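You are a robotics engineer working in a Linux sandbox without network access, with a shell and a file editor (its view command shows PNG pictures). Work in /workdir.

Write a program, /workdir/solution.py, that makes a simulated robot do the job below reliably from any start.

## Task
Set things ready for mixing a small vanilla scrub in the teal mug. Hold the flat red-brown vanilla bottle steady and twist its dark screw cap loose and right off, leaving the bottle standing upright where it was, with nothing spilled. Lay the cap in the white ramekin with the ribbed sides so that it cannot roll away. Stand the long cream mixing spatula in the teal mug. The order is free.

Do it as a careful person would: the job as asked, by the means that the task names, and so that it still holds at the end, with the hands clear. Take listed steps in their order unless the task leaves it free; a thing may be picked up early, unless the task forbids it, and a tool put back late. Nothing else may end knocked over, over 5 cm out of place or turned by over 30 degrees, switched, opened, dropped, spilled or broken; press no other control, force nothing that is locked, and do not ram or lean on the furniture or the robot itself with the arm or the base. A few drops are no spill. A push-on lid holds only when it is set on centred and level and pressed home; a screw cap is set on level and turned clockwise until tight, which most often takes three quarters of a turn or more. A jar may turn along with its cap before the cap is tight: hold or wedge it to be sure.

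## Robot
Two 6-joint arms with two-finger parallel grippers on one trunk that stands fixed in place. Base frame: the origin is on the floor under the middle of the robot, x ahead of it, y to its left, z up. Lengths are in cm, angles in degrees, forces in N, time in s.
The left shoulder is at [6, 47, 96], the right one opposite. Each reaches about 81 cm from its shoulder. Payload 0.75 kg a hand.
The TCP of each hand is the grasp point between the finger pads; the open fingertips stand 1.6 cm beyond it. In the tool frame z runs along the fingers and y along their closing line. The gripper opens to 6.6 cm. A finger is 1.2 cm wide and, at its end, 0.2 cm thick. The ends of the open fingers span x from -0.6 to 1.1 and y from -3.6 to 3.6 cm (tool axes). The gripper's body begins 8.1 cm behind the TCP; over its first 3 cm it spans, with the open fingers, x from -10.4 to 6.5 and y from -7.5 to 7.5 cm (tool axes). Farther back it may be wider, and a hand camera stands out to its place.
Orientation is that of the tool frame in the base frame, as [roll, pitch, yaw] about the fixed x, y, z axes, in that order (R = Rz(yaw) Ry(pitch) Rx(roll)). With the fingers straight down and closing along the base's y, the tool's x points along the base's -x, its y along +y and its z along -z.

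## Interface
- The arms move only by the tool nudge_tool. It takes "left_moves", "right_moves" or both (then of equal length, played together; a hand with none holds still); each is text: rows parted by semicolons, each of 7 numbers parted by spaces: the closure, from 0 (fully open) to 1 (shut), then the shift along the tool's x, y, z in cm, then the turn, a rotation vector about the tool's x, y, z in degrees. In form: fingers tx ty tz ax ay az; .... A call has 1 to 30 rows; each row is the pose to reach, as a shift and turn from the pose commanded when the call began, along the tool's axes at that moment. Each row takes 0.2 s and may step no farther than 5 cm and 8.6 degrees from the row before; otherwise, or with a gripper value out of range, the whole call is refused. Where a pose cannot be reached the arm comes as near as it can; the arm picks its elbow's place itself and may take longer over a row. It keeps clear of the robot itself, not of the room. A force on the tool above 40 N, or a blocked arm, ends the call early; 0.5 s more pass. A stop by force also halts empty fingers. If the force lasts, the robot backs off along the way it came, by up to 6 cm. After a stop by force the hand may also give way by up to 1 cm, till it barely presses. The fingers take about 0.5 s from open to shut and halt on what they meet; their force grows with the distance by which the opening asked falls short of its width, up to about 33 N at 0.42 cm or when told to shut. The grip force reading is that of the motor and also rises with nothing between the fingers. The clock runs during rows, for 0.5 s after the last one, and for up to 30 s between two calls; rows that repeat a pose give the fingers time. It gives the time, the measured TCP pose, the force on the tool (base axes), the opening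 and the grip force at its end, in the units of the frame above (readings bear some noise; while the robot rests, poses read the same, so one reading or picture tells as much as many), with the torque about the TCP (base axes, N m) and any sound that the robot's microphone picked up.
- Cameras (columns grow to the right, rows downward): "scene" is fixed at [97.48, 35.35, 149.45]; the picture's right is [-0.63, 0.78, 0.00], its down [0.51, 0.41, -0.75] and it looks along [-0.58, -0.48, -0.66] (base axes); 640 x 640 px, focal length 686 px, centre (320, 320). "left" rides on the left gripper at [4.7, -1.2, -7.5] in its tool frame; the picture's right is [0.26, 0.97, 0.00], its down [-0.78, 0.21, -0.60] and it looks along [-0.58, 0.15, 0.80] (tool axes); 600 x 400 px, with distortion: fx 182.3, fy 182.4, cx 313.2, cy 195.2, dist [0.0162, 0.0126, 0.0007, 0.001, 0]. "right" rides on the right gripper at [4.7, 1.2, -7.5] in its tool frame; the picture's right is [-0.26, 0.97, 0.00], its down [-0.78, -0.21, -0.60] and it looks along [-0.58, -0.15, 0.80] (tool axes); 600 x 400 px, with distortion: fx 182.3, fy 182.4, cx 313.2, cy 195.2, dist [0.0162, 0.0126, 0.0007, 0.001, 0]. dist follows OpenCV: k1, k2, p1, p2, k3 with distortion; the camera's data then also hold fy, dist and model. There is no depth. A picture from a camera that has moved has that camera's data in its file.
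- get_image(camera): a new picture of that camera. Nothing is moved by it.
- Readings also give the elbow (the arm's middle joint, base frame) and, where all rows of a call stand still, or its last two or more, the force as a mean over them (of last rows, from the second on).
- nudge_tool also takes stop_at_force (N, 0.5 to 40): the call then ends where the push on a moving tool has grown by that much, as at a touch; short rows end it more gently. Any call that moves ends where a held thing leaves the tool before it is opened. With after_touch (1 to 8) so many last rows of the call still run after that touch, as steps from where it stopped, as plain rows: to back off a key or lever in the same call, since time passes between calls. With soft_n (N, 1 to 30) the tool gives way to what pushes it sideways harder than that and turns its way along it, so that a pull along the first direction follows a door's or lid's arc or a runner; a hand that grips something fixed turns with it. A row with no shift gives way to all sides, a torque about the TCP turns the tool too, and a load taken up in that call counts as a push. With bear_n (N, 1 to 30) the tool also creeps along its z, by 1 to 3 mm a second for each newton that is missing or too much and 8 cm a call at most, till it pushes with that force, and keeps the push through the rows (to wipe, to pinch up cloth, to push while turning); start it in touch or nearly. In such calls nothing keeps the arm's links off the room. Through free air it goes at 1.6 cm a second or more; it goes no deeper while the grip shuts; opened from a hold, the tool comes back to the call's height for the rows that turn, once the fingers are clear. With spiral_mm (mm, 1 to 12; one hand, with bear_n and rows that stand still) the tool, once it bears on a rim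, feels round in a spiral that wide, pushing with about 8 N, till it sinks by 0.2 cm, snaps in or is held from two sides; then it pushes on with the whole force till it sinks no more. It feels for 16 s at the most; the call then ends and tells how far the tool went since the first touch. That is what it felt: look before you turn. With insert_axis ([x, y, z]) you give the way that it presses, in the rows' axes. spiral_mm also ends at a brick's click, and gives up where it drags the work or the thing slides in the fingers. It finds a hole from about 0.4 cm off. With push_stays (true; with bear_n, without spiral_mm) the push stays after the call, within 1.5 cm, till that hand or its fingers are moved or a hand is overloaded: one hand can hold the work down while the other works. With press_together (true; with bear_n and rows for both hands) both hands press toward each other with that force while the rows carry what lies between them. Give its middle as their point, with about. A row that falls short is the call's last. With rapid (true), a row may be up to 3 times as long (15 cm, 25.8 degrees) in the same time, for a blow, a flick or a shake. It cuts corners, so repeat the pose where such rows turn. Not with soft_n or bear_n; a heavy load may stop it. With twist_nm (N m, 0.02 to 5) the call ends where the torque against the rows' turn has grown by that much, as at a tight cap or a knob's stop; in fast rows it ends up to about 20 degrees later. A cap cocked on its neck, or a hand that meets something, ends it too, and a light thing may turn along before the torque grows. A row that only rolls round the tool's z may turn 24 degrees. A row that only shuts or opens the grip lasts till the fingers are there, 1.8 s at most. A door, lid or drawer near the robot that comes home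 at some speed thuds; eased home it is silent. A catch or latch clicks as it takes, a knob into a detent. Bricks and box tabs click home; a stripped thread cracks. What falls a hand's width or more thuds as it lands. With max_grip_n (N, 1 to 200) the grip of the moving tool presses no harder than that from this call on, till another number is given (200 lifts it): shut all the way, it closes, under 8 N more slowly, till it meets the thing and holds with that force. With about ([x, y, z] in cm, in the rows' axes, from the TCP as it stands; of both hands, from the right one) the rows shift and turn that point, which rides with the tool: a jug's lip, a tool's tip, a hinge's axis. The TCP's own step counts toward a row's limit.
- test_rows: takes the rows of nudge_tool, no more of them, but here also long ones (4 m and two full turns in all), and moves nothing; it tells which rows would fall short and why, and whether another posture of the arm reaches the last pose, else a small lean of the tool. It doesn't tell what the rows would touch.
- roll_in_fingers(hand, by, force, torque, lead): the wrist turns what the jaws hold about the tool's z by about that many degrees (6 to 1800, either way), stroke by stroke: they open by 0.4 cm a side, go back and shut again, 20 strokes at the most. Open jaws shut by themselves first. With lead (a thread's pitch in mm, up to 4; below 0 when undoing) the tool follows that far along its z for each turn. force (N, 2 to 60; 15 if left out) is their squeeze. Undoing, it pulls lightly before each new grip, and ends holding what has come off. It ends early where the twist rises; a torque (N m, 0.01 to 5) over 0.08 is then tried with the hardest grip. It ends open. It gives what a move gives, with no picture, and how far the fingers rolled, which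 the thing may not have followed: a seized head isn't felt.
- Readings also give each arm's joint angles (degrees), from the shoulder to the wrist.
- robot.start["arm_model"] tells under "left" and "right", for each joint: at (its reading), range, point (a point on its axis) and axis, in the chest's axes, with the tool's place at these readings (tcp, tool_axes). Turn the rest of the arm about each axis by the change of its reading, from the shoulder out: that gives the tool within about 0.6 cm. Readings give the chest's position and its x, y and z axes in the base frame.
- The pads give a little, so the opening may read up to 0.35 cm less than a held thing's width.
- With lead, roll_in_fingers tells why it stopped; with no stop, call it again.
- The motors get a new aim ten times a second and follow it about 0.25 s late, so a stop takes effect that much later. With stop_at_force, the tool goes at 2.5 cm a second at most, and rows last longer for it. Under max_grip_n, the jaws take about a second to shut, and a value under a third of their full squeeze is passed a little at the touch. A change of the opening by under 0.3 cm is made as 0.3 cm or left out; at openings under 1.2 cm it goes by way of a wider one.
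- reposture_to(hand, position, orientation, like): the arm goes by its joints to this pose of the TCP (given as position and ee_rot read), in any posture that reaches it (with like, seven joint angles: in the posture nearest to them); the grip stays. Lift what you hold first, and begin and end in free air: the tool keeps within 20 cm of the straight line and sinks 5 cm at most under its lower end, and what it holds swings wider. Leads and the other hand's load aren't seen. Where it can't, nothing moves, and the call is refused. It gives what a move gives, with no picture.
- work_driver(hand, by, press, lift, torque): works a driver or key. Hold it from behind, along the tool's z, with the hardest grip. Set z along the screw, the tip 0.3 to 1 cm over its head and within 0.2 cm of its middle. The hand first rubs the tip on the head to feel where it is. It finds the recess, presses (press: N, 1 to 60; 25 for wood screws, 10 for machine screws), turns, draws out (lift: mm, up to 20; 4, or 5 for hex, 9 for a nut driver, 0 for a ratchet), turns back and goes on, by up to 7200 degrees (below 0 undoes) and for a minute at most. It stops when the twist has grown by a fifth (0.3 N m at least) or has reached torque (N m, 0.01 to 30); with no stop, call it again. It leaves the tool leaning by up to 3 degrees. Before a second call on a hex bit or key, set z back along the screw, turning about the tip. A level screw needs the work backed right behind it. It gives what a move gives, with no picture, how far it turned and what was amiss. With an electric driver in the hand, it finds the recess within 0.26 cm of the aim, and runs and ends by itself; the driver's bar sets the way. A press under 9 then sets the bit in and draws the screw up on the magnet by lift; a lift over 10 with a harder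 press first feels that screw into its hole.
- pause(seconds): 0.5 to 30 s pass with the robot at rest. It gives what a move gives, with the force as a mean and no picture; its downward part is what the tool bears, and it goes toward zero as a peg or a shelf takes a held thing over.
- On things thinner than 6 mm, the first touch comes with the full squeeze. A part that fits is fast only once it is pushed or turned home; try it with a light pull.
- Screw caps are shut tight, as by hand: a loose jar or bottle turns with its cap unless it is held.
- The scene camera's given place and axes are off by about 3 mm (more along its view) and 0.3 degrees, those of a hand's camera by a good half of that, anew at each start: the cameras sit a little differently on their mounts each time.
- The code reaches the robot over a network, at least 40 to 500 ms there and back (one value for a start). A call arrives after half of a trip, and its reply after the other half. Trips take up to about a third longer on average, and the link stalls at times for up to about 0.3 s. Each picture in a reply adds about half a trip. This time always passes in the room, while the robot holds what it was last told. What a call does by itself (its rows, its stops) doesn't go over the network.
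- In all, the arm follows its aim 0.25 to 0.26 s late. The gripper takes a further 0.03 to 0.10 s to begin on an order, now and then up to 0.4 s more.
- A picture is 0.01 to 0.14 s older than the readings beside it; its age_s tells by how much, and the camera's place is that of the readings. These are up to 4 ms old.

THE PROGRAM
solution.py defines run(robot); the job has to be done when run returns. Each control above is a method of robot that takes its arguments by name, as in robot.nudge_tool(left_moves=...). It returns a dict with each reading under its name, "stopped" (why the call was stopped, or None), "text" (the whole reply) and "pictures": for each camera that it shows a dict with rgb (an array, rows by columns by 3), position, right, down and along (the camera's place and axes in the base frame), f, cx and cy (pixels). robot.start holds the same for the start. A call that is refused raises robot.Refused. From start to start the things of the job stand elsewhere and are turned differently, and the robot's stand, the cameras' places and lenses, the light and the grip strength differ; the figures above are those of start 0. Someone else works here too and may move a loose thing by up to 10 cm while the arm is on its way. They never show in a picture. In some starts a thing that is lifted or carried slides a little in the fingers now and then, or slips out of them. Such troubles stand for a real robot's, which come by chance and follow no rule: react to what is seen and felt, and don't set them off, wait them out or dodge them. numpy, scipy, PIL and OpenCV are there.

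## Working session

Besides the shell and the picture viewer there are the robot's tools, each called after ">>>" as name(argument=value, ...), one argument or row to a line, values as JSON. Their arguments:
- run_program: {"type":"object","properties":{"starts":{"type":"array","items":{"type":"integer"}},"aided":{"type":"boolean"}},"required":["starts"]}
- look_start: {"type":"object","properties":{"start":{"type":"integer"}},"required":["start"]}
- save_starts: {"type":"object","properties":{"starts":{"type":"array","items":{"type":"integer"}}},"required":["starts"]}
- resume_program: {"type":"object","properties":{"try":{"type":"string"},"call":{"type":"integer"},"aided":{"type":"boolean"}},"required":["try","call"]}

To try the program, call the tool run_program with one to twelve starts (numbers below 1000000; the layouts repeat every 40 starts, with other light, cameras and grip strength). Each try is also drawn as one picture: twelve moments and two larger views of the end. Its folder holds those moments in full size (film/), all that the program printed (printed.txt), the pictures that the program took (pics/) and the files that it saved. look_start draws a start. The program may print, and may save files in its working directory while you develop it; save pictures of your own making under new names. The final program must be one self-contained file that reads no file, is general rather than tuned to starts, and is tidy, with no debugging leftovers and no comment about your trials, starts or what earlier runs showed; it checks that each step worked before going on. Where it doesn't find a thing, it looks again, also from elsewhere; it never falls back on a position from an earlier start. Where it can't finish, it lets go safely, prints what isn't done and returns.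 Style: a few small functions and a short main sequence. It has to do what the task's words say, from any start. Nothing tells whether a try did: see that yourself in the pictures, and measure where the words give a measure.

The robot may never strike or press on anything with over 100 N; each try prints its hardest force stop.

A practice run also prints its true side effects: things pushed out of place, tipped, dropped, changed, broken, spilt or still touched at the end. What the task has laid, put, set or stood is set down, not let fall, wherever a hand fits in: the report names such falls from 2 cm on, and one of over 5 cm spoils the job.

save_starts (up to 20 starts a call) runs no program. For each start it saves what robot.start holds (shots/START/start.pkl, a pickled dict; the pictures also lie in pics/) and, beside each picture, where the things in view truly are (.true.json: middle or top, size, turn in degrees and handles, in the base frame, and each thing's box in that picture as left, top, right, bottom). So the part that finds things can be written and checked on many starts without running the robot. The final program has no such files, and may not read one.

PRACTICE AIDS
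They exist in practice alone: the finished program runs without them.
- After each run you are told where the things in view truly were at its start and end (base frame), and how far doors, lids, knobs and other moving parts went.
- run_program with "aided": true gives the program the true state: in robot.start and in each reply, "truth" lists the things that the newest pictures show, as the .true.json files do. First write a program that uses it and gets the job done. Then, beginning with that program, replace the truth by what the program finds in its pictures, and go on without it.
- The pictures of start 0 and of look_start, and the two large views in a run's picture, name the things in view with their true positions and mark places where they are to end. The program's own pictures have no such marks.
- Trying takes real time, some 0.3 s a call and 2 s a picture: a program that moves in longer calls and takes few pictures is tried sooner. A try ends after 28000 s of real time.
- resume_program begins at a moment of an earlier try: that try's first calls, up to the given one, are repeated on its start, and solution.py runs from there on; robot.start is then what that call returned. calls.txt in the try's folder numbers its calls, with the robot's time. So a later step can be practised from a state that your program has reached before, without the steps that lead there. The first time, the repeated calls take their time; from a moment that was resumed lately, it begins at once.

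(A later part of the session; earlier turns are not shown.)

```bash
cd /workdir && cat src/g_steps.py
```

```text
# ---------------------------------------------------------------- handling things

BACKWARD = ((APPROACH, .3), (0, APPROACH), (4, 4), (4, .3), (0, 3))
UPWARD = ((3.5, 6), (0, APPROACH), (4, 4), (APPROACH, .3), (0, 3))


def come_up(bench, arm, grasp, path):
    bench.last_grasp = grasp
    arm.grip(grasp.opening)
    bench.travel(arm, path[0])


def touch_down(arm, pose):
    """Lower the fingertips to a pose and on, till the table holds them back."""
    with contextlib.suppress(Stopped):
        for depth in (.6, 1, 1.4):
            arm.glide(pose.moved(-depth * UP), .4)
            note('touch', depth, arm.tool().p[2] - pose.p[2], _P.log[-1][2][arm.side + '_contact_force'])
            if arm.tool().p[2] - pose.p[2] + depth > .3:
                return


def draw_along(arm, goal):
    """Slide the fingertips over the table to a pose; a stop by force takes the push off them."""
    for _ in range(2):
        with contextlib.suppress(Stopped):
            arm.glide(goal.moved((arm.tool().p - goal.p) * UP), .4)
            return touch_down(arm, arm.tool().moved(.25 * UP))
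    raise Trouble(f"the {arm.side} hand sticks on the table")


def take(bench, arm, thing, grasp):
    """Shut the fingers on a thing, having looked on the way that it is still there."""
    come_up(bench, arm, grasp, reach(bench, arm, thing, grasp)[1])
    bench.check()
    flat = grasp.pose.p[2] < 2.5
    for back, within in ((APPROACH / 2, .4), (.5 * flat, .15)):
        bench.look(arm, thing)
        arm.settle((thing.pose @ grasp.pose).back(back), within=within)
    bench.look(arm, thing)
    if flat:
        touch_down(arm, thing.pose @ grasp.pose)
        if grasp.then:
            draw_along(arm, thing.pose @ grasp.then)
    else:
        arm.settle(thing.pose @ grasp.pose)
    note('at', (thing.pose @ grasp.pose).offset_to(arm.tool()))
    arm.grip(0)
    note('took', thing.shape, arm.opening, (thing.pose @ grasp.pose).offset_to(arm.tool()), tr())
    if abs(arm.opening - grasp.width) > .75:
        raise Trouble(f"the {arm.side} hand missed the {thing.shape}")
    arm.load, arm.grasp = thing, replace(grasp.square or grasp, width=arm.opening)


def still_held(arm):
    if arm.opening < .6:
        raise Trouble(f"the {arm.load.shape} slipped out of the {arm.side} hand")


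def lift(arm, height, pace=1.5):
    """Raise a hand by up to some height, as far as its arm reaches without being stretched."""
    for rise in np.arange(height, .9, -1):
        path = arm.line_to(arm.tool().moved(rise * UP), pace)
        if path and (rise <= 3 or path[-1][2] > min(arm.q[2], 40)):
            return arm.follow(path)


def set_down(arm, goal):
    """Lower what a hand holds till the table bears it or the fingertips; the fingers stay shut."""
    at = goal @ arm.grasp.pose
    lowest = max(-.3, TABLE - .1 - at.place(FINGER)[:, 2].min())
    with contextlib.suppress(Stopped):
        for height in lowest + np.array([1.5, .7, 0]):
            before = arm.tool().p[2] - at.p[2]
            arm.glide(at.moved(height * UP), .4)
            if arm.tool().p[2] - at.p[2] > max(height + .6, before - .3):
                break
    note('set', goal.offset_to(arm.load.pose), arm.opening, tr())
    arm.relax()
    still_held(arm)
    arm.load.pose = on_table(*arm.load.pose.p[:2], bearing(arm.load.pose.R[:, 0]))
    arm.load, arm.grasp = None, replace(arm.grasp, pose=arm.load.pose.inverse() @ arm.tool())


def let_go(bench, arm, opening, retreats=BACKWARD):
    """Open a hand and draw it away on a straight line: the first clear one of some (back, up) steps."""
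    arm.load = None
    arm.relax()
    arm.grip(opening)
    ways = []
    for rank, (back, rise) in enumerate(retreats):
        goal = arm.tool().back(back).moved(rise * UP)
        if path := arm.line_to(goal, 1):
            ways.append((.8 * rank + 7 * np.exp(-bench.rooms(arm, path, leeway=ON_TABLE)).mean(), goal))
    if not ways:
        raise Trouble(f"the {arm.side} hand cannot draw back")
    note('let_go', np.array([w[0] for w in ways]))
    arm.glide(ranked(ways)[0][1])


def swung(bench, arm):
    """Check on a held thing, and tell if it now hangs otherwise in the fingers than was thought."""
    still_held(arm)
    if arm.load.shape != "spatula":
        return False
    pose = hanging([bench.picture(camera) for camera in ("scene", *SIDE)], arm.load, arm.tool())
    if pose:
        arm.load.pose = pose
        arm.grasp = replace(arm.grasp, pose=pose.inverse() @ arm.tool(), square=arm.grasp.square or arm.grasp)
    return bool(pose)


def lay_aside(bench, arm, site=None):
    """Lay a flat thing on a site, or on any free one, with its drooping end first."""
    thing, level = arm.load, arm.grasp.square or arm.grasp
    places = [(0, site)] if site else sites(bench, thing, range(-180, 180, 30), 4)

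    def appraise(place):
        cost, path = reach(bench, arm, thing, level, place)
        at = place @ level.pose
        hangs, lies = (bulk_balls(thing.shape, at @ grasp.pose.inverse())[:, :3] for grasp in (arm.grasp, level))
        above = at.moved((lies - hangs)[hangs[:, 2].argmin()] + 3 * UP)
        found = arm.postures(above, path[-1]) if cost < np.inf else []
        return (cost, (place, found[0])) if found else (np.inf, None)

    plan = cheapest(places, appraise)[1]
    if not plan:
        raise bench.no_way(f"lay the {thing.shape} down")
    bench.travel(arm, plan[1])
    arm.grasp = level
    set_down(arm, plan[0])
    let_go(bench, arm, level.opening)
    bench.rest()


def watch(bench, arm, vessel):
    """Make sure that a vessel is still in its place, by the first camera that has it in sight."""
    seen = vessel in bench.check()
    if not seen and arm.partner in bench.free_arms():
        seen = in_sight(bench.uncovered(bench.look(arm.partner, vessel), vessel), vessel)
    bench.look(arm, None if seen else vessel)


def stow(bench, arm, at, over):
    """Carry a held thing over its vessel and, if it still hangs as planned, lower it in and leave it."""
    name = arm.load.shape
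    vessel = bench.things[VESSELS[name]]
    within = at.moved(-vessel.pose.p)
    bench.tried.add(name)
    bench.travel(arm, over)
    if swung(bench, arm):
        return
    for height, pace in ((SHAPES[vessel.shape].bulk[3], 1.5), (2, 1)):
        watch(bench, arm, vessel)
        arm.settle(within.moved(vessel.pose.p + height * UP), pace, within=.25)
    bench.check()
    bench.look(arm)
    arm.glide(within.moved(vessel.pose.p), .4)
    note('stow', within.moved(vessel.pose.p).offset_to(arm.tool()), tr())
    still_held(arm)
    let_go(bench, arm, arm.grasp.width + (1.6 if name == "spatula" else .6), UPWARD)
    arm.grip(WIDEST)
    del bench.things[name]
    bench.stowed.add(name)
    views = [bench.look(arm)]
    bench.rest()
    views.append(bench.picture("scene"))
    if not bench.in_vessel(itertools.chain(views, bench.tour(vessel.pose.p)), name):
        bench.stowed.remove(name)
        raise Trouble(f"the {name} is not seen in the {vessel.shape}")
    bench.rest()


def put_in(bench, name):
    """Bring a thing into its vessel, by way of the table and the other hand if need be."""
    for _ in range(7):
        if name in bench.stowed:
            return
        thing = bench.things[name]
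        arm = bench.carrying(thing)
        if not arm:
            cost, plan = plan_stowing(bench, thing)
            if cost > 3 * AWKWARD and (way := plan_making_way(bench, thing, cost)):
                move_bottle(bench, *way)
                continue
            if not plan:
                break
            arm, grasp = plan
            take(bench, arm, thing, grasp)
            lift(arm, 12)
        swung(bench, arm)
        cost, plan = stowing(bench, arm, thing, arm.grasp.pose)
        extra, detour = relay(bench, thing, [(0, arm, arm.grasp, None)]) if cost > AWKWARD else (np.inf, None)
        note('put_in %.1f %.1f' % (cost, extra), detour and detour[-1].p)
        if plan and cost <= extra:
            stow(bench, arm, *plan)
        else:
            lay_aside(bench, arm, detour and detour[-1])
    raise bench.no_way(f"bring the {name} to the {VESSELS[name]}")


# ---------------------------------------------------------------- the bottle

def carry_low(bench, arm, goal):
    """Move the upright bottle to another place, close over the table."""
    height = low_carry(bench, arm, arm.load, arm.grasp, arm.q, goal)[1]
    if not height:
        raise bench.no_way("carry the bottle")
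    arm.settle(arm.tool().moved(height * UP), .5, within=.4)
    still_held(arm)
    arm.glide((goal @ arm.grasp.pose).moved(height * UP), .8)
    still_held(arm)
    set_down(arm, goal)


def move_bottle(bench, arm, grasp, site, keep_hold=False):
    """Take the bottle and stand it on a site, which may be its own."""
    bottle = bench.things["bottle"]
    stays = site is bottle.pose
    take(bench, arm, bottle, grasp)
    bench.home = bench.home or bottle.pose
    if not stays:
        carry_low(bench, arm, site)
    arm.load = None
    if not keep_hold:
        let_go(bench, arm, grasp.opening)
        bench.rest()


def hold_bottle(bench, bottle):
    """Take hold of the bottle where it stands or, if the hands cannot both work there, close by."""
    for _ in range(3):
        holder, grasp, site, ready = plan_uncapping(bench, bottle)
        move_bottle(bench, holder, grasp, site, ready)
        if ready:
            return holder
    raise bench.no_way("hold the bottle and turn its cap")


def press_down(holder, bottle):
    """Keep the held bottle on the table, so that it cannot tilt in the fingers."""
    holder.glide((bottle.pose @ holder.grasp.pose).moved(-.6 * UP), .3)


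def bottle_level(bench, holder):
    """The height of the held bottle's foot, wherever it has slid in the fingers."""
    bottle = Thing("bottle", holder.tool() @ holder.grasp.pose.inverse())
    return bottle.pose.p[2] + foot_height(bench.picture(holder.side), bottle)


def gives_way(bench, arm):
    """Pull lightly at the cap, and tell if it rises without the bottle; if not, stand that on the table again."""
    holder, start = arm.partner, arm.tool()
    before = start.p[2] - bottle_level(bench, holder)
    with contextlib.suppress(Stopped):
        arm.glide(start.moved(1.4 * UP), .35)
    parted = arm.tool().p[2] - bottle_level(bench, holder) - before
    note('pull %.2f' % parted, 'level %.2f' % (start.p[2] - before), arm.tool().p - start.p, arm.opening, tr())
    if parted > .55:
        return True
    for hand in (arm, holder):
        hand.relax()
    holder.grip(holder.opening + .8)
    arm.glide(start, .4)
    holder.grip(0)
    return False


def twist_off(bench, arm, bottle, grasp):
    """Turn the cap stroke by stroke till it comes away in the fingers."""
    holder = arm.partner
    for _ in range(24):
        drift = (holder.tool().p - bottle.pose.place(holder.grasp.pose.p)) * [1, 1, 0]
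        start = Pose(bottle.pose.p + drift + (grasp.pose.p[2] + min(bench.unscrewed / 1200, .3)) * UP, grasp.pose.R)
        arm.settle(start, 2.5, within=.2)
        arm.grip(0)
        note('stroke', bench.unscrewed, arm.opening, start.offset_to(arm.tool())[:3], tr())
        if bench.unscrewed > LEAST_TURN and 1.4 < arm.opening < BARE_NECK:
            bench.cap_is_off()
        if not BARE_NECK <= arm.opening < 2.55:
            raise Trouble(f"the {arm.side} hand missed the cap")
        arm.glide(arm.tool().moved(0, STROKE * UP), 2.5)
        bench.unscrewed += STROKE
        note('turned', start.offset_to(arm.tool())[:3], (bottle.pose @ holder.grasp.pose).offset_to(holder.tool())[:3], tr())
        if bench.unscrewed > LEAST_TURN and gives_way(bench, arm):
            return
        arm.grip(3.8)
        if bench.unscrewed > LEAST_TURN:
            press_down(holder, bottle)
    raise Trouble("the cap does not come off")


def come_to_cap(bench, holder, bottle):
    """Bring the free hand up to the cap of the held bottle; gives its grasp."""
    twists = picks(bench, bottle, TWISTS, on_table(*bottle.pose.p[:2]), [holder.partner])
    plan = twister(twists, holder, holder.balls())[1]
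    if not plan:
        raise bench.no_way("turn the cap")
    arm, grasp, path = plan
    come_up(bench, arm, grasp, path)
    for back in (APPROACH / 2, 1.5):
        bench.look(arm)
        arm.settle((on_table(*bottle.pose.p[:2]) @ grasp.pose).back(back), within=.3)
    bench.look(arm)
    return grasp


def lift_cap(bench, arm, grasp):
    """Raise the loose cap clear of the bottle's neck."""
    cap = Thing("cap", Pose(arm.tool().p - (grasp.pose.p[2] - CAP_SEAT) * UP, np.eye(3)))
    held = replace(grasp, pose=cap.pose.inverse() @ arm.tool(), then=None)
    lift(arm, 2.5, .5)
    if arm.opening < BARE_NECK:
        raise Trouble(f"the cap slipped out of the {arm.side} hand")
    arm.load, arm.grasp, bench.things["cap"] = cap, held, cap
    bench.cap_is_off()


def uncap(bench):
    """Hold the bottle with one hand and take its cap off with the other; the first lets go if it is in the way."""
    bottle = bench.things["bottle"]
    if bottle.shape != "capped bottle":
        return
    holder = hold_bottle(bench, bottle)
    press_down(holder, bottle)
    arm, grasp = holder.partner, come_to_cap(bench, holder, bottle)
    twist_off(bench, arm, bottle, grasp)
    lift_cap(bench, arm, grasp)
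    beside = gaps([bench.things["ramekin"]], holder.balls()[:, :3]).min() < 5
    if beside or stowing(bench, arm, arm.load, arm.grasp.pose)[0] > AWKWARD:
        bench.rest()
        release_bottle(bench)


def out_of_place(bench):
    offset = bench.things["bottle"].pose.offset_to(bench.home) if bench.home else np.zeros(6)
    return np.linalg.norm(offset / [1, 1, 1, 9, 9, 9]) > 2


def release_bottle(bench):
    """Let the holding hand go of the bottle: where the bottle was found, if that hand gets there."""
    bottle = bench.things["bottle"]
    for arm in filter(Arm.steadies, bench.arms.values()):
        if out_of_place(bench) and low_carry(bench, arm, bottle, arm.grasp, arm.q, bench.home)[1]:
            arm.load = bottle
            carry_low(bench, arm, bench.home)
        let_go(bench, arm, arm.grasp.opening)
    bench.rest()


def put_back(bench):
    """Leave the bottle standing where it was found."""
    bottle = bench.things["bottle"]
    release_bottle(bench)
    if out_of_place(bench):
        plan = carrier(bench, bottle, bottle_picks(bench, bottle) + picks(bench, bottle, HOLDS), bench.home)[1]
        if not plan:
            raise bench.no_way("put the bottle back")
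        move_bottle(bench, *plan, bench.home)


# ---------------------------------------------------------------- the job

ATTEMPTS = 7


def back_off(bench):
    """After a trouble: free the hands of all but a safely held cap or spatula, and raise them."""
    bench.setbacks[bench.last_grasp] += 1
    bench.surveyed = False
    for arm in sorted(bench.arms.values(), key=lambda arm: -arm.tool().p[2]):
        with contextlib.suppress(Trouble, bench.robot.Refused):
            if arm.load:
                arm.grip(0)
            if arm.load and arm.opening < .6:
                bench.forget(arm.load)
                arm.load = None
            if arm.load and arm.load.shape in VESSELS:
                lift(arm, np.clip(TABLE + 27 - arm.tool().p[2], 0, 12))
            elif arm.tool().p[2] < TABLE + 20:
                if arm.load:
                    set_down(arm, on_table(*arm.load.pose.p[:2], bearing(arm.load.pose.R[:, 0])))
                let_go(bench, arm, max(arm.opening + 1.5, 3.6))
            if not arm.load:
                arm.grip(WIDEST)


def persist(bench, job):
    """Do a job; after a trouble, look round anew and go on from what is found. Tells if it got done."""
    for attempt in range(ATTEMPTS):
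        try:
            if not bench.surveyed:
                bench.survey(spread=1 + attempt % 3 / 2)
            job(bench)
            return True
        except (Trouble, bench.robot.Refused) as trouble:
            print(f"Trouble: {trouble}")
            note('TROUBLE', trouble)
            back_off(bench)
    return False


def give_up(bench, name):
    """Lay down what the hands still hold, put the bottle back, and say what is not done."""
    for arm in bench.arms.values():
        with contextlib.suppress(Trouble, bench.robot.Refused):
            if arm.load:
                lay_aside(bench, arm)
    with contextlib.suppress(Trouble, bench.robot.Refused):
        if "bottle" in bench.things:
            put_back(bench)
    bench.shapes.pop(name, None)
    if name in bench.stowed:
        print("Not done: the bottle or a vessel may be out of its place.")
    else:
        print(f"Not done: the {name} is not in the {VESSELS[name]}.")


def lay_cap(bench):
    uncap(bench)
    put_in(bench, "cap")
    put_back(bench)


def stand_spatula(bench):
    put_in(bench, "spatula")
    put_back(bench)
    bench.check()


def run(robot):
    bench = Bench(robot)
    for name, job in (("cap", lay_cap), ("spatula", stand_spatula)):
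        if persist(bench, job):
            print(f"Done: the {name} is in the {VESSELS[name]}.")
        else:
            give_up(bench, name)
```

```bash
cd /workdir && for s in 143 125 124; do echo "=== $s"; grep -n -i "took\|TROUBLE\|hanging\|stow \|put_in\|set " runs/035_start$s/notes.txt | cut -c1-260; done; tail -5 runs/035_start143/printed.txt
```

```text
=== 143
36:[41] took capped bottle 2.49 [ 0.18 -0.03 -0.02 -0.33  0.2   0.11] 
62:[101] put_in 29.3 inf None
79:[113] stow [ 0.11  0.05  0.27 -0.01  0.01 -0.31] 
98:[132] took spatula 1.16 [ 0.5  -0.07 -0.07 -0.72 -1.03  0.29] 
100:[133] TROUBLE the left arm was stopped: stopped in row 7 (left hand): the held thing left the tool; the commanded pose is now the measured one
136:[180] took spatula 1.04 [-0.13 -0.51  0.02 -0.35 -0.41 -0.22] 
137:[184] hanging [0. 0.] 0.00 [1069. 6604.  108.] [1069. 6604.  108.]
138:[184] put_in inf 60.2 [48.  1. 76.]
140:[189] set [ 0.06  0.02  0.01 -0.39  0.08  0.06] 1.04 
149:[199] TROUBLE the spatula is no longer where it was
185:[245] took spatula 1.23 [ 0.09  0.12  0.1   0.23 -0.41  0.05] 
187:[246] TROUBLE the right arm was stopped: stopped in row 8 (right hand): the held thing left the tool; the commanded pose is now the measured one
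223:[291] took spatula 1.18 [ 0.21  0.22  0.1   0.32 -0.54 -0.23] 
224:[295] hanging [0. 0.] 0.00 [1649.   69. 5502.] [1649.   69. 5502.]
225:[295] put_in 0.8 inf None
227:[296] TROUBLE the right arm was stopped: stopped in row 5 (right hand): the held thing left the tool; the commanded pose is now the measured one
262:[340] took spatula 1.31 [ 0.16 -0.18 -0.11  0.39 -0.11 -0.14] 
263:[344] hanging [-6.  0.] 0.09 [1647.  -35. 4072.] [1806.  -25. 4214.]
264:[344] put_in 0.0 inf None
267:[351] hanging [6. 0.] 0.09 [2876.   21. 4059.] [2977.   58. 4232.]
280:[363] stow [-0.07 -0.01  0.01 -0.02  0.08  0.07] 
=== 125
35:[41] took capped bottle 2.24 [ 0.01 -0.02 -0.17  0.12 -0.   -0.06] 
36:[47] set [-0.03 -0.02 -0.14 -0.22 -0.11  0.12] 2.24 
53:[67] took capped bottle 2.46 [-0.01 -0.03 -0.15 -0.11  0.15 -0.07] 
75:[115] put_in 17.2 inf None
92:[127] stow [ 0.09  0.01 -0.02  0.02  0.02 -0.1 ] 
112:[156] took bottle 1.76 [ 0.02  0.05  0.1  -0.37 -0.36 -0.06] 
113:[161] set [ 0.46 -0.51  1.58 -1.15 -1.15  0.27] 1.7 
130:[178] took spatula 1.16 [ 0.46 -0.06  0.06 -0.38 -0.54 -0.02] 
131:[182] hanging [0. 0.] 0.00 [ 786. 5124.   53.] [ 786. 5124.   53.]
132:[182] put_in inf 25.4 [48.  1. 76.]
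134:[187] set [ 0.08 -0.03  0.09 -0.05 -0.39 -0.  ] 1.13 
151:[204] took spatula 1.16 [ 0.2   0.03 -0.26  0.37 -0.19  0.17] 
152:[208] hanging [0. 0.] 0.00 [ 487.  -90. 4254.] [ 487.  -90. 4254.]
153:[208] put_in 0.6 inf None
155:[209] TROUBLE the right arm was stopped: stopped in row 4 (right hand): the held thing left the tool; the commanded pose is now the measured one
192:[255] took spatula 1.13 [-0.    0.42 -0.36  0.77 -0.33  0.59] 
193:[259] hanging [0. 0.] 0.00 [ 943.  -49. 5382.] [ 943.  -49. 5382.]
194:[259] put_in 0.5 inf None
196:[265] hanging [ 0.  -1.5] 0.04 [1294.  -59. 4929.] [1402.  -62. 5199.]
209:[274] stow [ 0.01 -0.18 -0.17 -0.41 -0.06 -0.21] 
=== 124
42:[48] took capped bottle 4.55 [ 0.01  0.06  0.04  0.08 -0.04 -0.44] 
43:[53] set [ 0.23 -0.08  0.13 -0.28 -0.41  0.07] 4.55 
60:[77] took capped bottle 2.48 [ 0.04  0.07 -0.05  0.17 -0.41 -0.24] 
61:[81] set [ 0.25 -0.31  1.33 -0.68 -0.54  0.11] 2.48 
62:[83] TROUBLE no way to turn the cap
97:[131] took capped bottle 2.48 [ 0.09  0.12 -0.03  0.53  0.06  0.09] 
122:[185] put_in 19.2 inf None
139:[196] stow [-0.07 -0.14 -0.27 -0.22  0.03 -0.12] 
156:[217] took bottle 4.55 [-0.01 -0.08  0.08 -0.15  0.22  0.  ] 
157:[223] set [ 0.12 -0.13 -0.14 -0.05 -0.35 -0.34] 4.55 
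174:[242] took spatula 1.12 [ 0.28 -0.23  0.22 -0.   -0.75 -0.15] 
175:[246] hanging [0. 0.] 0.00 [ 559. 7670.  330.] [ 559. 7670.  330.]
176:[246] put_in inf 39.9 [40. 21. 76.]
178:[251] set [ 0.26 -0.22  0.25 -0.27 -0.31 -0.1 ] 1.11 
195:[268] took spatula 1.15 [ 0.01  0.22 -0.1   0.11  0.09  0.16] 
197:[269] TROUBLE the left arm was stopped: stopped in row 7 (left hand): the held thing left the tool; the commanded pose is now the measured one
240:[322] took spatula 1.29 [ 0.15 -0.07 -0.14 -0.21 -0.32 -0.28] 
241:[326] hanging [0. 0.] 0.00 [ 337. 5812.   74.] [ 337. 5812.   74.]
242:[326] put_in 9.4 inf None
245:[333] hanging [0. 0.] 0.00 [ 735. 5822.  163.] [ 735. 5822.  163.]
258:[345] stow [-0.05 -0.11 -0.03  0.14 -0.01 -0.16] 
Trouble: the left arm was stopped: stopped in row 7 (left hand): the held thing left the tool; the commanded pose is now the measured one
Trouble: the spatula is no longer where it was
Trouble: the right arm was stopped: stopped in row 8 (right hand): the held thing left the tool; the commanded pose is now the measured one
Trouble: the right arm was stopped: stopped in row 5 (right hand): the held thing left the tool; the commanded pose is now the measured one
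Done: the spatula is in the mug.
```

View /workdir/runs/035_start143/film.png

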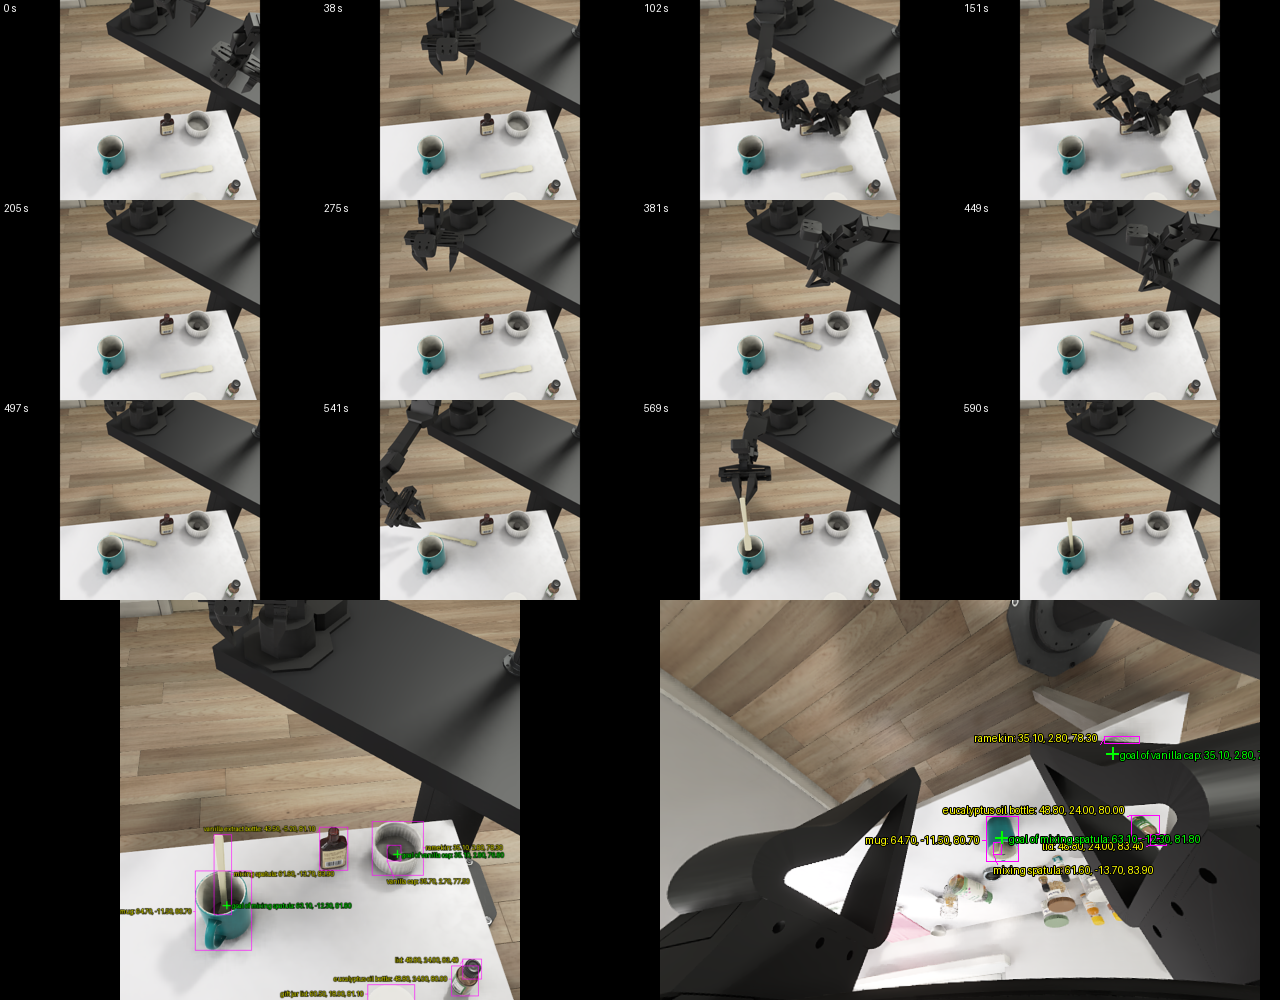

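```bash
cd /workdir && cat src/f_plan.py
```

```text
# ---------------------------------------------------------------- choosing grasps and places

APPROACH, STROKE, LEAST_TURN = 7.0, 50.0, 360.0
ON_TABLE = {TABLE_TOP: 9}
AWKWARD = 45


@dataclass(frozen=True, eq=False)
class Grasp:
    """The tool's pose in a thing's frame, the thing's width there, how far the hand opens, and a cost.

    The hand may then go on to a second pose: to turn the cap, or to draw round a thing that it
    meets askew. Such a thing ends in a square grasp as the fingers shut.
    """
    pose: Pose
    width: float
    opening: float
    cost: float
    then: Pose = None
    square: "Grasp" = None


def grasp_at(point, heading, tilt, roll, *rest):
    return Grasp(Pose(np.array(point, float), aim(heading, tilt, roll)), *rest)


def body_grasp(heading, tilt, roll, height, short):
    """The bottle by its flat faces or, less firmly, by its narrow sides."""
    faces = heading % 180 == 0
    point = rz(heading) @ [-short * (1.3 if faces else .5), 0, height]
    return grasp_at(point, heading, tilt, roll, *((2.5, 5.5, 0) if faces else (4.6, WIDEST, 12)))


def neck_grasp(heading, tilt, roll, *rest):
    return grasp_at((0, 0, 10.3 - tilt / 120), heading, tilt, roll, 2.2, 4.5, *rest)


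def flat_grasp(x, heading, tilt, roll, *rest):
    """A low thing, with the fingertips on the table."""
    tips = np.array([(edge, 0, 1.6) for edge in (-.6, .7)]) @ aim(0, tilt, roll).T
    return grasp_at([x, 0, 0] + rz(heading) @ [-tips[:, 0].mean(), 0, -tips[:, 2].min()], heading, tilt, roll, *rest)


def twist_grasp(heading, tilt, roll):
    grasp = neck_grasp(heading, tilt, roll, tilt / 8)
    return replace(grasp, then=grasp.pose.moved(0, STROKE * UP))


def spatula_grasp(x, heading, tilt, roll):
    return flat_grasp(x, heading, tilt, roll, 1.2, 3.6, tilt / 15 + 2 * abs(x + 4))


def skew_grasp(x, heading, tilt, roll, skew, draw):
    """The spatula met askew. It is drawn round its blade by some angle or, with none, turns in the fingers."""
    square, pivot = spatula_grasp(x, heading, tilt, roll), np.array([8 if draw else x, 0, 0])
    turn = rz(np.sign(skew) * draw or skew)
    return Grasp(flat_grasp(x, heading + skew, tilt, roll, 0, 0, 0).pose, 1.2, 3.6 + abs(skew) / 40,
                 square.cost + abs(skew) + draw / 3, Pose(pivot - turn @ pivot, turn) @ square.pose, square)


def bearings(step, *tilts):
    """Headings, tilts and rolls of a hand that points down or slants, with its closing line level."""
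    return [(heading, tilt, roll) for heading in range(0, 360, step) for tilt in tilts for roll in (0, 180)
            if tilt or not roll]


HOLDS = [body_grasp(heading, tilt, 0, height, 1) for heading in range(0, 360, 90)
         for tilt, height in ((52, 3.6), (60, 4), (68, 4.6), (75, 5.5), (80, 6.1))]
TWISTS = [twist_grasp(*way) for way in bearings(20, 0, 20, 35, 48)]
CARRIES = [body_grasp(*way, 5.5, 0) for way in bearings(90, 0, 25, 50)]
NECK_CARRIES = [neck_grasp(*way, 25) for way in bearings(30, 0, 25, 45, 65)]
GRASPS = {
    "cap": [flat_grasp(0, *way, 2.1, 4.5, way[1] / 5) for way in bearings(30, 0, 20, 40)],
    "spatula": [spatula_grasp(x, *way) for x in (2, -1, -2.5, -4, -5.5, -7)
                for way in bearings(180, 0, 20, 30, 40, 55)],
}
SKEWS = [skew_grasp(x, *way, skew, draw) for x in (-1, -4, -5.5) for way in bearings(180, 20, 30, 40, 55)
         for skew in (-50, -35, -18, 18, 35, 50) for draw in (0, 15, 25, 36)]
SPATULA_RIM = np.array([(x, side * (.85 + x / 50), 0) for x in np.linspace(-8.6, 8.6, 18) for side in (-1, 1)])


def strain(path):
    """The cost of coming near a stretched elbow, a straight wrist or the end of the shoulder's range."""
    elbow, wrist, lean = path[:, 2].min(), abs(path[:, 4]).min(), path[:, 1].max()
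    return np.clip([50 - elbow, 40 - elbow, 28 - wrist, lean - 62], 0, None) ** 2 @ [.05, .3, .1, .4]


def crowding(gap):
    return 60 * np.exp(-1.3 * gap) + 150 * max(.6 - gap, 0) if gap > .2 else np.inf


def stretch(bench, arm, poses, starts=None, **situation):
    """The cost of a run of the tool through poses, and its postures; inf if it cannot be done."""
    paths = [arm.trace(poses, q) for q in (arm.postures(poses[0]) if starts is None else starts)]
    paths = [np.array(path) for path in paths if path and in_range(path, 3) and min(abs(q[4]) for q in path) > 12]
    if not paths:
        return np.inf, None
    path = min(paths, key=lambda path: strain(path) + .02 * abs(path[:, [3, 5]]).max(0).sum())
    return strain(path) + crowding(bench.rooms(arm, path, **situation).min()), path


def reach(bench, arm, thing, grasp, pose=None):
    """The cost of coming up to a thing, or of leaving it, and the postures on the way."""
    pose = pose or thing.pose
    at = pose @ grasp.pose
    if np.linalg.norm(at.back(HAND).p - shoulder(arm.side)) > UPPER_ARM + FOREARM:
        return np.inf, None
    poses = [at.back(share * APPROACH) for share in (1, .5, 0)]
    if grasp.then:
        poses += at.toward(pose @ grasp.then, (.5, 1)) + [(pose @ grasp.then).moved(4 * UP)]
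    cost, path = stretch(bench, arm, poses, opening=grasp.opening, leeway=ON_TABLE, gone=thing)
    if grasp.square and cost < np.inf:
        swept = pose.toward(pose @ grasp.then @ grasp.square.pose.inverse(), np.linspace(.2, 1, 5))
        cost += crowding(gaps(bench.round_about(thing), [step.place(SPATULA_RIM) for step in swept]).min() + .5)
    return cost + grasp.cost + 12 * bench.setbacks[grasp], path


def ranked(options):
    return sorted((option for option in options if option[0] < np.inf), key=lambda option: option[0])


def cheapest(options, appraise, usual=0):
    """The least total cost and its plan, of options (cost, ...) that appraise turns into (extra cost, plan).

    Options that could only win with less than the usual extra cost are passed over.
    """
    best = np.inf, None
    for cost, *option in ranked(options):
        if cost + usual >= best[0]:
            break
        extra, plan = appraise(*option)
        if cost + extra < best[0]:
            best = cost + extra, plan
    return best


def picks(bench, thing, grasps, pose=None, arms=None):
    """All ways to take a thing as (cost, arm, grasp, postures), the best first."""
    ways = [(arm, grasp, *reach(bench, arm, thing, grasp, pose))
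            for arm in arms or bench.free_arms() for grasp in grasps]
    return ranked((cost, arm, grasp, path) for arm, grasp, cost, path in ways)


def sites(bench, thing, turns, spacing):
    """Other free places on the table for a thing as (cost of the way there, pose)."""
    cells = GRID[::spacing, ::spacing][bench.depth[::spacing, ::spacing] > 3]
    others, found = bench.round_about(thing), []
    for turn in turns:
        axes = rz(bearing(thing.pose.R[:, 0]) + turn)
        points = cells[:, None] + bulk_balls(thing.shape, Pose(np.zeros(3), axes))[:, :3]
        depth = ndimage.map_coordinates(bench.depth, np.moveaxis(points - GRID[0, 0], -1, 0)[:2], order=1)
        free = cells[(depth.min(1) > 3) & (gaps(others, points, True).min(1) > 3)]
        found += [(np.linalg.norm((cell - thing.pose.p)[:2]) + abs(turn) / 12, Pose(cell, axes)) for cell in free]
    return [site for site in found if site[0] > 2.5]


def low_carry(bench, arm, thing, grasp, q, goal):
    """The cost of carrying a thing straight to a goal and leaving it, and the least height that does for it.

    The way has to be clear even if the thing sinks a little in the fingers.
    """
    sunken = thing.shape, grasp.pose.inverse() @ Pose(-1.7 * UP, np.eye(3))
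    leaving = reach(bench, arm, thing, grasp, goal)[0] - grasp.cost
    offset = thing.pose.offset_to(goal)
    shares = np.linspace(0, 1, int(max(np.linalg.norm(offset[:3]) / 3, np.linalg.norm(offset[3:]) / 15)) + 2)
    for lift in (1.5, 3.5, 8, 13.5) if leaving < np.inf else ():
        poses = [pose.moved(lift * UP) @ grasp.pose for pose in thing.pose.toward(goal, shares)]
        cost = stretch(bench, arm, poses + [goal @ grasp.pose], [q], opening=grasp.width, gone=thing,
                       leeway=ON_TABLE, load=sunken)[0]
        if cost < np.inf:
            return (cost + leaving) / 2 + 5 * (lift - 1.5), lift
    return np.inf, None


def bottle_picks(bench, bottle):
    """The best ways to take the bottle for carrying; a loosened cap is no hold."""
    loosened = bench.unscrewed and bottle.shape == "capped bottle"
    return picks(bench, bottle, CARRIES + ([] if loosened else NECK_CARRIES))


def carrier(bench, thing, options, goal):
    """Of some ways to take a thing, the best for carrying it to a goal."""
    return cheapest(options, lambda arm, grasp, path: (
        low_carry(bench, arm, thing, grasp, path[-1], goal)[0], (arm, grasp)))


def twister(twists, holder, holder_balls, margin=0):
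    """Of some ways to turn the cap, the best for the other hand beside the holding one."""
    def appraise(arm, grasp, path):
        swept = arm.balls(np.r_[path, (path[1:] + path[:-1]) / 2], grasp.opening)
        return crowding(apart(swept, holder_balls) - margin), (arm, grasp, path)
    return cheapest([twist for twist in twists if twist[1] is not holder], appraise)


def plan_uncapping(bench, bottle):
    """Who takes the bottle how, where to, and if that hand can go on to hold it for the twist."""
    holds, carries = picks(bench, bottle, HOLDS), bottle_picks(bench, bottle)[:8]

    @functools.cache
    def twists_at(x, y):
        return picks(bench, bottle, TWISTS, on_table(x, y))

    def appraise(site):
        def team(holder, grasp, path):
            cost = twister(twists_at(*site.p[:2]), holder, holder.balls(path[-1], grasp.width), .3)[0]
            if site is bottle.pose or cost == np.inf:
                return cost, (holder, grasp, site, True)
            same = [(cost / 2, *way) for cost, *way in holds if way[0] is holder and way[1] is grasp]
            extra, way = carrier(bench, bottle, same, site)
            if extra > 40:
                extra, way = min((extra, way), carrier(bench, bottle, [(40 + c / 2, *w) for c, *w in carries], site),
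                                 key=lambda option: option[0])
            return cost + extra, way and (*way, site, way[1] is grasp)
        return cheapest(picks(bench, bottle, HOLDS, site), team)

    elsewhere = [(35 + 3 * cost, site) for cost, site in sites(bench, bottle, range(-60, 91, 30), 3)]
    cost, plan = cheapest([(0, bottle.pose), *elsewhere], appraise, 30)
    note('plan_uncapping %.1f' % cost, plan and (plan[0].side, plan[1].width, np.degrees(np.arccos(-plan[1].pose.R[2, 2])).round(), bottle.pose.offset_to(plan[2])[[0, 1, 5]].round(), plan[3]))
    if not plan:
        raise bench.no_way("hold the bottle and turn its cap")
    return plan


def in_mug(mug, grasp):
    """Tool poses, with their costs, in which the spatula's blade is on the mug's floor."""
    for heading, lean in itertools.product(range(0, 360, 20), (-24, -10, 10, 24)):
        axes = rz(heading) @ ry(90 - lean)
        tip = mug.pose.p + rz(heading) @ [lean / 17, 0, 1.1]
        yield 6 - abs(lean) / 4, Pose(tip - axes @ [8.7, 0, .2], axes) @ grasp


def in_ramekin(ramekin, grasp):
    """Tool poses, with their costs, in which the cap is just over the ramekin's floor; steep, it may topple."""
    cap = grasp.inverse()
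    for way, (beyond, height) in itertools.product(bearings(30, 0, 20, 35, 48), ((0, 2.3), (1.2, 2.3), (1.2, 3.1))):
        axes, middle = aim(*way), ramekin.pose.p + rz(way[0]) @ [beyond, 0, height]
        slant = np.degrees(np.arccos(min(abs((axes @ cap.R)[2, 2]), 1)))
        cost = slant / 5 + np.clip(slant - 36, 0, 12) + 2 * beyond + 10 * (height - 2.3)
        yield cost, Pose(middle - axes @ cap.place([0, 0, .75]), axes)


def stowing(bench, arm, thing, grasp):
    """The cost of lowering a held thing into its vessel and leaving it; the tool's goal and the posture over it."""
    vessel, goals = bench.things[VESSELS[thing.shape]], in_mug if thing.shape == "spatula" else in_ramekin
    rise = SHAPES[vessel.shape].bulk[3] + 1

    def appraise(at):
        poses = [at.moved(share * rise * UP) for share in (1, .5, 0)]
        poses += [at.back(APPROACH / 2), at.back(APPROACH)] if thing.shape == "spatula" else []
        cost, path = stretch(bench, arm, poses, opening=2.8, leeway={**ON_TABLE, vessel: .6}, gone=thing)
        return cost, cost < np.inf and (at, path[0])
    return cheapest(goals(vessel, grasp), appraise)


def relay(bench, thing, options):
    """Of some ways to hold a thing, one for laying it where a hand can take it on to its vessel, and that place.

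    The thing may be rolled a little to one side as it is let go.
    """
    onward = []
    for arm in bench.arms.values():
        costs = {grasp: stowing(bench, arm, thing, grasp.pose)[0] for grasp in GRASPS[thing.shape] if grasp.cost < 9}
        after_regrasp = min(costs.values()) + 2 * AWKWARD
        onward += [(min(costs.get(grasp, np.inf), after_regrasp), arm, grasp) for grasp in GRASPS[thing.shape]]

    def appraise(site):
        second = cheapest(onward, lambda arm, grasp: (reach(bench, arm, thing, grasp, site)[0], None))[0]
        ways = [(cost + abs(roll) / 2, arm, grasp, site @ Pose(abs(roll) / 80 * UP, spin([roll, 0., 0.])))
                for cost, arm, grasp, _ in options for roll in (0, -22, 22) if second < np.inf]
        first, plan = cheapest(ways, lambda arm, grasp, pose: (
            reach(bench, arm, thing, grasp.square or grasp, pose)[0], (arm, grasp, pose)))
        return first + second, plan
    return cheapest([(2 * cost, site) for cost, site in sites(bench, thing, range(-180, 180, 30), 4)], appraise)


def stowing_picks(bench, thing):
    """The ways to take the cap or the spatula; askew only where no square way is easy."""
    found = picks(bench, thing, GRASPS[thing.shape])
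    if thing.shape == "spatula" and not (found and found[0][0] < 25):
        return ranked(found + picks(bench, thing, SKEWS))
    return found


def plan_stowing(bench, thing):
    """The cost of bringing a thing to its vessel, straight or by a relay, and who takes it how."""
    here = stowing_picks(bench, thing)
    cost, plan = cheapest(here, lambda arm, grasp, _: (
        stowing(bench, arm, thing, (grasp.square or grasp).pose)[0], (arm, grasp, None)))
    if here and cost > here[0][0] + AWKWARD:
        extra, other = relay(bench, thing, here[:10])
        cost, plan = (extra, other) if extra < cost else (cost, plan)
    note('plan_stowing %.1f' % cost, thing.shape, plan and (plan[0].side, plan[1].pose.p[0].round(), np.degrees(np.arccos(-plan[1].pose.R[2, 2])).round(), plan[1].square and (bearing(plan[1].pose.R[:, 1]).round() % 180 - 90, np.linalg.norm(plan[1].then.p - plan[1].pose.p).round()), plan[2] and thing.pose.offset_to(plan[2])[[0, 1, 5]].round()))
    return cost, plan and plan[:2]


def plan_making_way(bench, thing, to_beat):
    """Who takes the bottle how and where to, if a thing is then brought to its vessel for less than some cost."""
    bottle, trial = bench.things["bottle"], copy.copy(bench)
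    carries = bottle_picks(bench, bottle)[:8]

    def cost_with(**stand_in):
        trial.things = {name: other for name, other in bench.things.items() if other is not bottle} | stand_in
        return plan_stowing(trial, thing)[0]

    def appraise(site):
        cost, way = carrier(bench, bottle, carries, site)
        return (cost + cost_with(bottle=Thing(bottle.shape, site)), (*way, site)) if way else (np.inf, None)

    least = cost_with() + 20
    places = [(AWKWARD + 3 * cost, site) for cost, site in sites(bench, bottle, [0], 4)]
    cost, plan = cheapest([place for place in places if place[0] + least < to_beat], appraise, least)
    note('plan_making_way', least, cost, plan and bottle.pose.offset_to(plan[2]))
    return plan if cost < to_beat else None
```

```bash
cd /workdir && cat src/c_arm.py; cat dev/wrap.py
```

```text
# ---------------------------------------------------------------- the arms

WIDEST = 6.6
MOST_PUSH = 2.5
FIRST_DOUBT = np.array([1, 1, 1, 2.5, 2.5, 2.5, .5, .5, .3, .5, .5, .5])
FRESH_DOUBT = np.array([.03, .03, .03, .1, .1, .1, .12, .12, .12, .35, .35, .35])


def lags(q):
    """How far weight and friction keep each joint off its command while its angle rises, and while it falls."""
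    burden = math.sin(math.radians(q[1] + ELBOW_BEND))
    return np.array([[-.1, .5, 0, -.1, -.15, -.2], [.1, 1.55 + 1.5 * burden, .55, .1, .2, .2]])


class Arm:
    """One arm: its readings, its last command and how far it truly is from its readings.

    That error is six joint offsets and a shift and turn of the tool.
    """

    def __init__(self, robot, side):
        self.robot, self.side = robot, side
        self.error, self.doubt = np.zeros(12), np.diag(FIRST_DOUBT ** 2)
        self.closure, self.load, self.grasp, self.partner = 0.0, None, None, None
        self.read(robot.start)
        self.command = self.q - lags(self.q).mean(0)
        self.mount = forward(side, self.q)[0].inverse() @ View(side, robot.start["pictures"][side]).camera

    def read(self, reply):
        self.q = np.delete(reply[self.side + "_joint angles"], 2)
        self.opening = reply[self.side + "_grip_width"]
        if self.load:
            self.load.pose = self.tool() @ self.grasp.pose.inverse()

    def heed(self, command, reply):
        """Take in the reply to a move. If that ended early, the robot's command is where the arm got to."""
        self.read(reply)
        self.partner.read(reply)
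        fault = reply["stopped"] or ("out of reach" in reply["text"] and "a pose was out of reach")
        self.command = self.q - lags(self.q).mean(0) if fault else command
        if fault:
            raise Stopped(f"the {self.side} arm was stopped: {fault}")

    def steadies(self):
        """Tell if the hand is shut on something that stands on the table."""
        return self.closure == 1 and not self.load

    def tool(self, q=None):
        """The tool's true pose, as far as it is known."""
        pose = forward(self.side, (self.q if q is None else q) + self.error[:6])[0]
        return pose.moved(self.error[6:9], self.error[9:])

    def balls(self, path=None, opening=None):
        """The arm as balls, in its posture or in each of a path's."""
        path = np.atleast_2d(self.q if path is None else path)
        return np.concatenate([arm_balls(self.side, self.tool(q), forward(self.side, q)[1], opening or self.opening)
                               for q in path])

    def postures(self, pose, like=None):
        """Readings at which the tool is truly at a pose, the nearest first."""
        found = [q - self.error[:6] for q in postures(self.side, pose.moved(-self.error[6:9], -self.error[9:]))]
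        like = self.q if like is None else like
        return sorted(filter(in_range, found), key=lambda q: abs(q - like).sum())

    def trace(self, poses, q):
        """Postures that pass smoothly through poses, starting next to q; None if there are none."""
        path = []
        for pose in poses:
            near = self.postures(pose, q)
            if not near or abs(near[0] - q).max() > 35:
                return None
            q = near[0]
            path.append(q)
        return path

    def calibrate(self, view, things, slacks):
        """Learn the arm's error from where its camera sees things."""
        tool = self.tool()
        rates = [tool.offset_to(self.tool(self.q + step)) * 100 for step in np.eye(6) * .01]
        root = np.linalg.cholesky(self.doubt + np.diag(FRESH_DOUBT ** 2))
        sway = np.c_[np.transpose(rates), np.eye(6)] @ root
        change, doubt = align(view, things, slacks, tool, sway, register(view, things, tool, sway))
        self.error, self.doubt = self.error + root @ change, root @ doubt @ root.T

    def send(self, commands):
        origin = forward(self.side, self.command)[0].inverse()
        steps = [origin @ forward(self.side, q)[0] for q in commands]
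        rows = [(self.closure, *step.p, *turn_of(step.R)) for step in steps]
        text = ";".join(" ".join(f"{value:.3f}" for value in row) for row in rows)
        return self.robot.nudge_tool(**{self.side + "_moves": text})

    def follow(self, path, push=MOST_PUSH):
        """Pass through postures, about one a row, with commands that lead by the joints' lag and keep some push."""
        lag = np.clip(self.q - self.command, *(lags(self.q) + [[-push], [push]]))
        commands = [self.command]
        for last, q in zip([self.q] + path, path):
            rising, falling = lags(q)
            lag = np.clip(lag - 8 * (q - last), np.minimum(lag, rising), np.maximum(lag, falling))
            span = forward(self.side, commands[-1])[0].span_to(forward(self.side, q - lag)[0])
            commands.extend(np.linspace(commands[-1], q - lag, int(span / 3.2) + 2)[1:])
        for first in range(1, len(commands), 29):
            rows = commands[first:first + 29]
            self.heed(rows[-1], self.send(rows + rows[-1:]))

    def relax(self):
        self.follow([self.q], push=0)

    def line_to(self, goal, pace):
        """Postures on a straight line of the tool, about pace cm apart; None if they are out of reach."""
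        count = int(self.tool().span_to(goal) / pace) + 1
        return self.trace(self.tool().toward(goal, np.arange(1, count + 1) / count), self.q)

    def glide(self, goal, pace=1.5):
        path = self.line_to(goal, pace)
        if path is None:
            raise Trouble(f"the {self.side} arm cannot reach where it should go")
        self.follow(path)

    def settle(self, goal, pace=1.5, within=.15):
        """Glide to a pose in free air and take up what the joints fall short."""
        for slack in within + np.array([0, 0, 0, 0, .2, .4, .6]):
            offset = self.tool().offset_to(goal)
            if np.linalg.norm(offset[:3]) < slack and np.linalg.norm(offset[3:]) < 6 * slack:
                return
            if slack > within: note('unsettled', self.side, offset, self.q - self.command)
            self.glide(goal, pace)
        raise Trouble(f"something is in the way of the {self.side} hand")

    def reposture(self, command):
        """Have the robot go to a command by its joints; tells if it did."""
        pose = forward(self.side, command)[0]
        try:
            self.heed(command, self.robot.reposture_to(
                hand=self.side, position=pose.p.tolist(), like=np.insert(command, 2, 0).tolist(),
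                orientation=Rotation.from_matrix(pose.R).as_euler("xyz", degrees=True).tolist()))
        except self.robot.Refused:
            return False
        return True

    def swing(self, way):
        """Pass through postures on straight lines of the joints, then pin the robot's command to the last one.

        Where the wrist is nearly straight, tool poses do not tell its joints where to go.
        """
        lines = [np.linspace(a, b, int(abs(b - a).max() / 6) + 2)[1:] for a, b in zip([self.q] + way, way)]
        for straight, group in itertools.groupby(np.concatenate(lines), lambda q: abs(q[4]) < 11):
            path = list(group)
            if not (straight and self.reposture(path[-1] - lags(path[-1]).mean(0))):
                self.follow(path)
            if straight: note('crossed', self.side, self.q - path[-1], len(path))
        self.reposture(self.command)
        note('swing', self.side, self.q - way[-1])

    def grip(self, opening):
        """Open or shut the fingers; a stop by force halts them, so they get a second go."""
        self.closure = float(np.clip(1 - opening / WIDEST, 0, 1))
        try:
            self.heed(self.command, self.send([self.command]))
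        except Stopped:
            self.heed(self.command, self.send([self.command]))


import sys, pickle as _pickle, traceback as _tb, time as _time
_run = run
class _Dog(BaseException): pass
class _Proxy:
    def __init__(s, robot):
        s._r = robot; s.start = robot.start; s.Refused = robot.Refused; s.log = [('start', {}, robot.start)]
    def __getattr__(s, name):
        f = getattr(s._r, name)
        def g(**k):
            _flush()
            try: o = f(**k)
            except s.Refused as e:
                s.log.append((name, k, {'refused': str(e)})); note('REFUSED', name, e); raise
            s.log.append((name, k, o))
            if o.get('stopped'): note('STOPPED', name, o['stopped'])
            return o
        return g
_P = None
def note(*a):
    with open('notes.txt', 'a') as f: print('[%d]' % (len(_P.log) - 1), *a, file=f)
def run(robot):
    global _P
    np.set_printoptions(precision=2, suppress=True, linewidth=200)
    _P = _Proxy(robot); t = _time.process_time()
    import signal
    def _dog(*a): raise _Dog()
    signal.signal(signal.SIGPROF, _dog); signal.setitimer(signal.ITIMER_PROF, 420, 5)
    signal.signal(signal.SIGALRM, _dog); signal.setitimer(signal.ITIMER_REAL, 1800, 5)
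    try: _run(_P)
    except (Exception, _Dog): note(_tb.format_exc()); print(_tb.format_exc()[-500:])
    finally:
        signal.setitimer(signal.ITIMER_PROF, 0); signal.setitimer(signal.ITIMER_REAL, 0)
        _flush()
        note('cpu %.0f' % (_time.process_time() - t))
        _pickle.dump(_P.log, open('log.pkl', 'wb')); _pickle.dump(_snaps, open('snaps.pkl', 'wb'))
def _overlay(v, things, tag):
    im = v.rgb[..., ::-1].astype(np.uint8).copy()
    cs, _ = cv2.findContours(v.hidden, cv2.RETR_LIST, cv2.CHAIN_APPROX_SIMPLE); cv2.drawContours(im, cs, -1, (255, 100, 0), 1)
    for t in things:
        try:
            for u in v.project(t.pose.place(outline(v, t, 90)[0])): cv2.circle(im, tuple(int(x) for x in np.rint(u)), 0, (0, 0, 255), -1)
        except Exception: pass
    cv2.imwrite('ov_%03d_%s.jpg' % (tag, v.name), im, [cv2.IMWRITE_JPEG_QUALITY, 95])
_picture = Bench.picture
_pending = []
def _flush():
    for b, v, tag in _pending: _overlay(v, list(b.things.values()) + b.clutter, tag)
    _pending.clear()
def _pic(s, camera):
    v = _picture(s, camera); _snap(s); _pending.append((s, v, len(_P.log) - 1)); return v
Bench.picture = _pic
def tr():
    for n, k, o in _P.log[::-1]:
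        if 'truth' in o:
            T = {t['name']: t for t in o['truth']}
            return ' '.join('%s %s %s' % (n[8:11], T[n].get('centre'), T[n].get('yaw')) for n in ('vanilla extract bottle', 'vanilla cap', 'mixing spatula') if n in T)
    return ''
_snaps = {}
def _snap(b):
    T = lambda t: t and (t.shape, t.pose.p.copy(), t.pose.R.copy())
    f = sys._getframe(2); tg = f.f_locals.get('target')
    _snaps[len(_P.log) - 1] = dict(
        who=f.f_code.co_name, target=next((n for n, t in b.things.items() if t is tg), None), things={n: T(t) for n, t in b.things.items()},
        stowed=list(b.stowed), clutter=[T(t) for t in b.clutter], handle=T(b.handle), depth=b.depth, shapes=dict(b.shapes), tried=set(b.tried),
        arms={s: dict(error=a.error, doubt=a.doubt, q=a.q, opening=a.opening, closure=a.closure, command=a.command, load=next((n for n, t in b.things.items() if t is a.load), None),
                      grasp=a.grasp and (a.grasp.pose.p, a.grasp.pose.R, a.grasp.width, a.grasp.opening)) for s, a in b.arms.items()})
```

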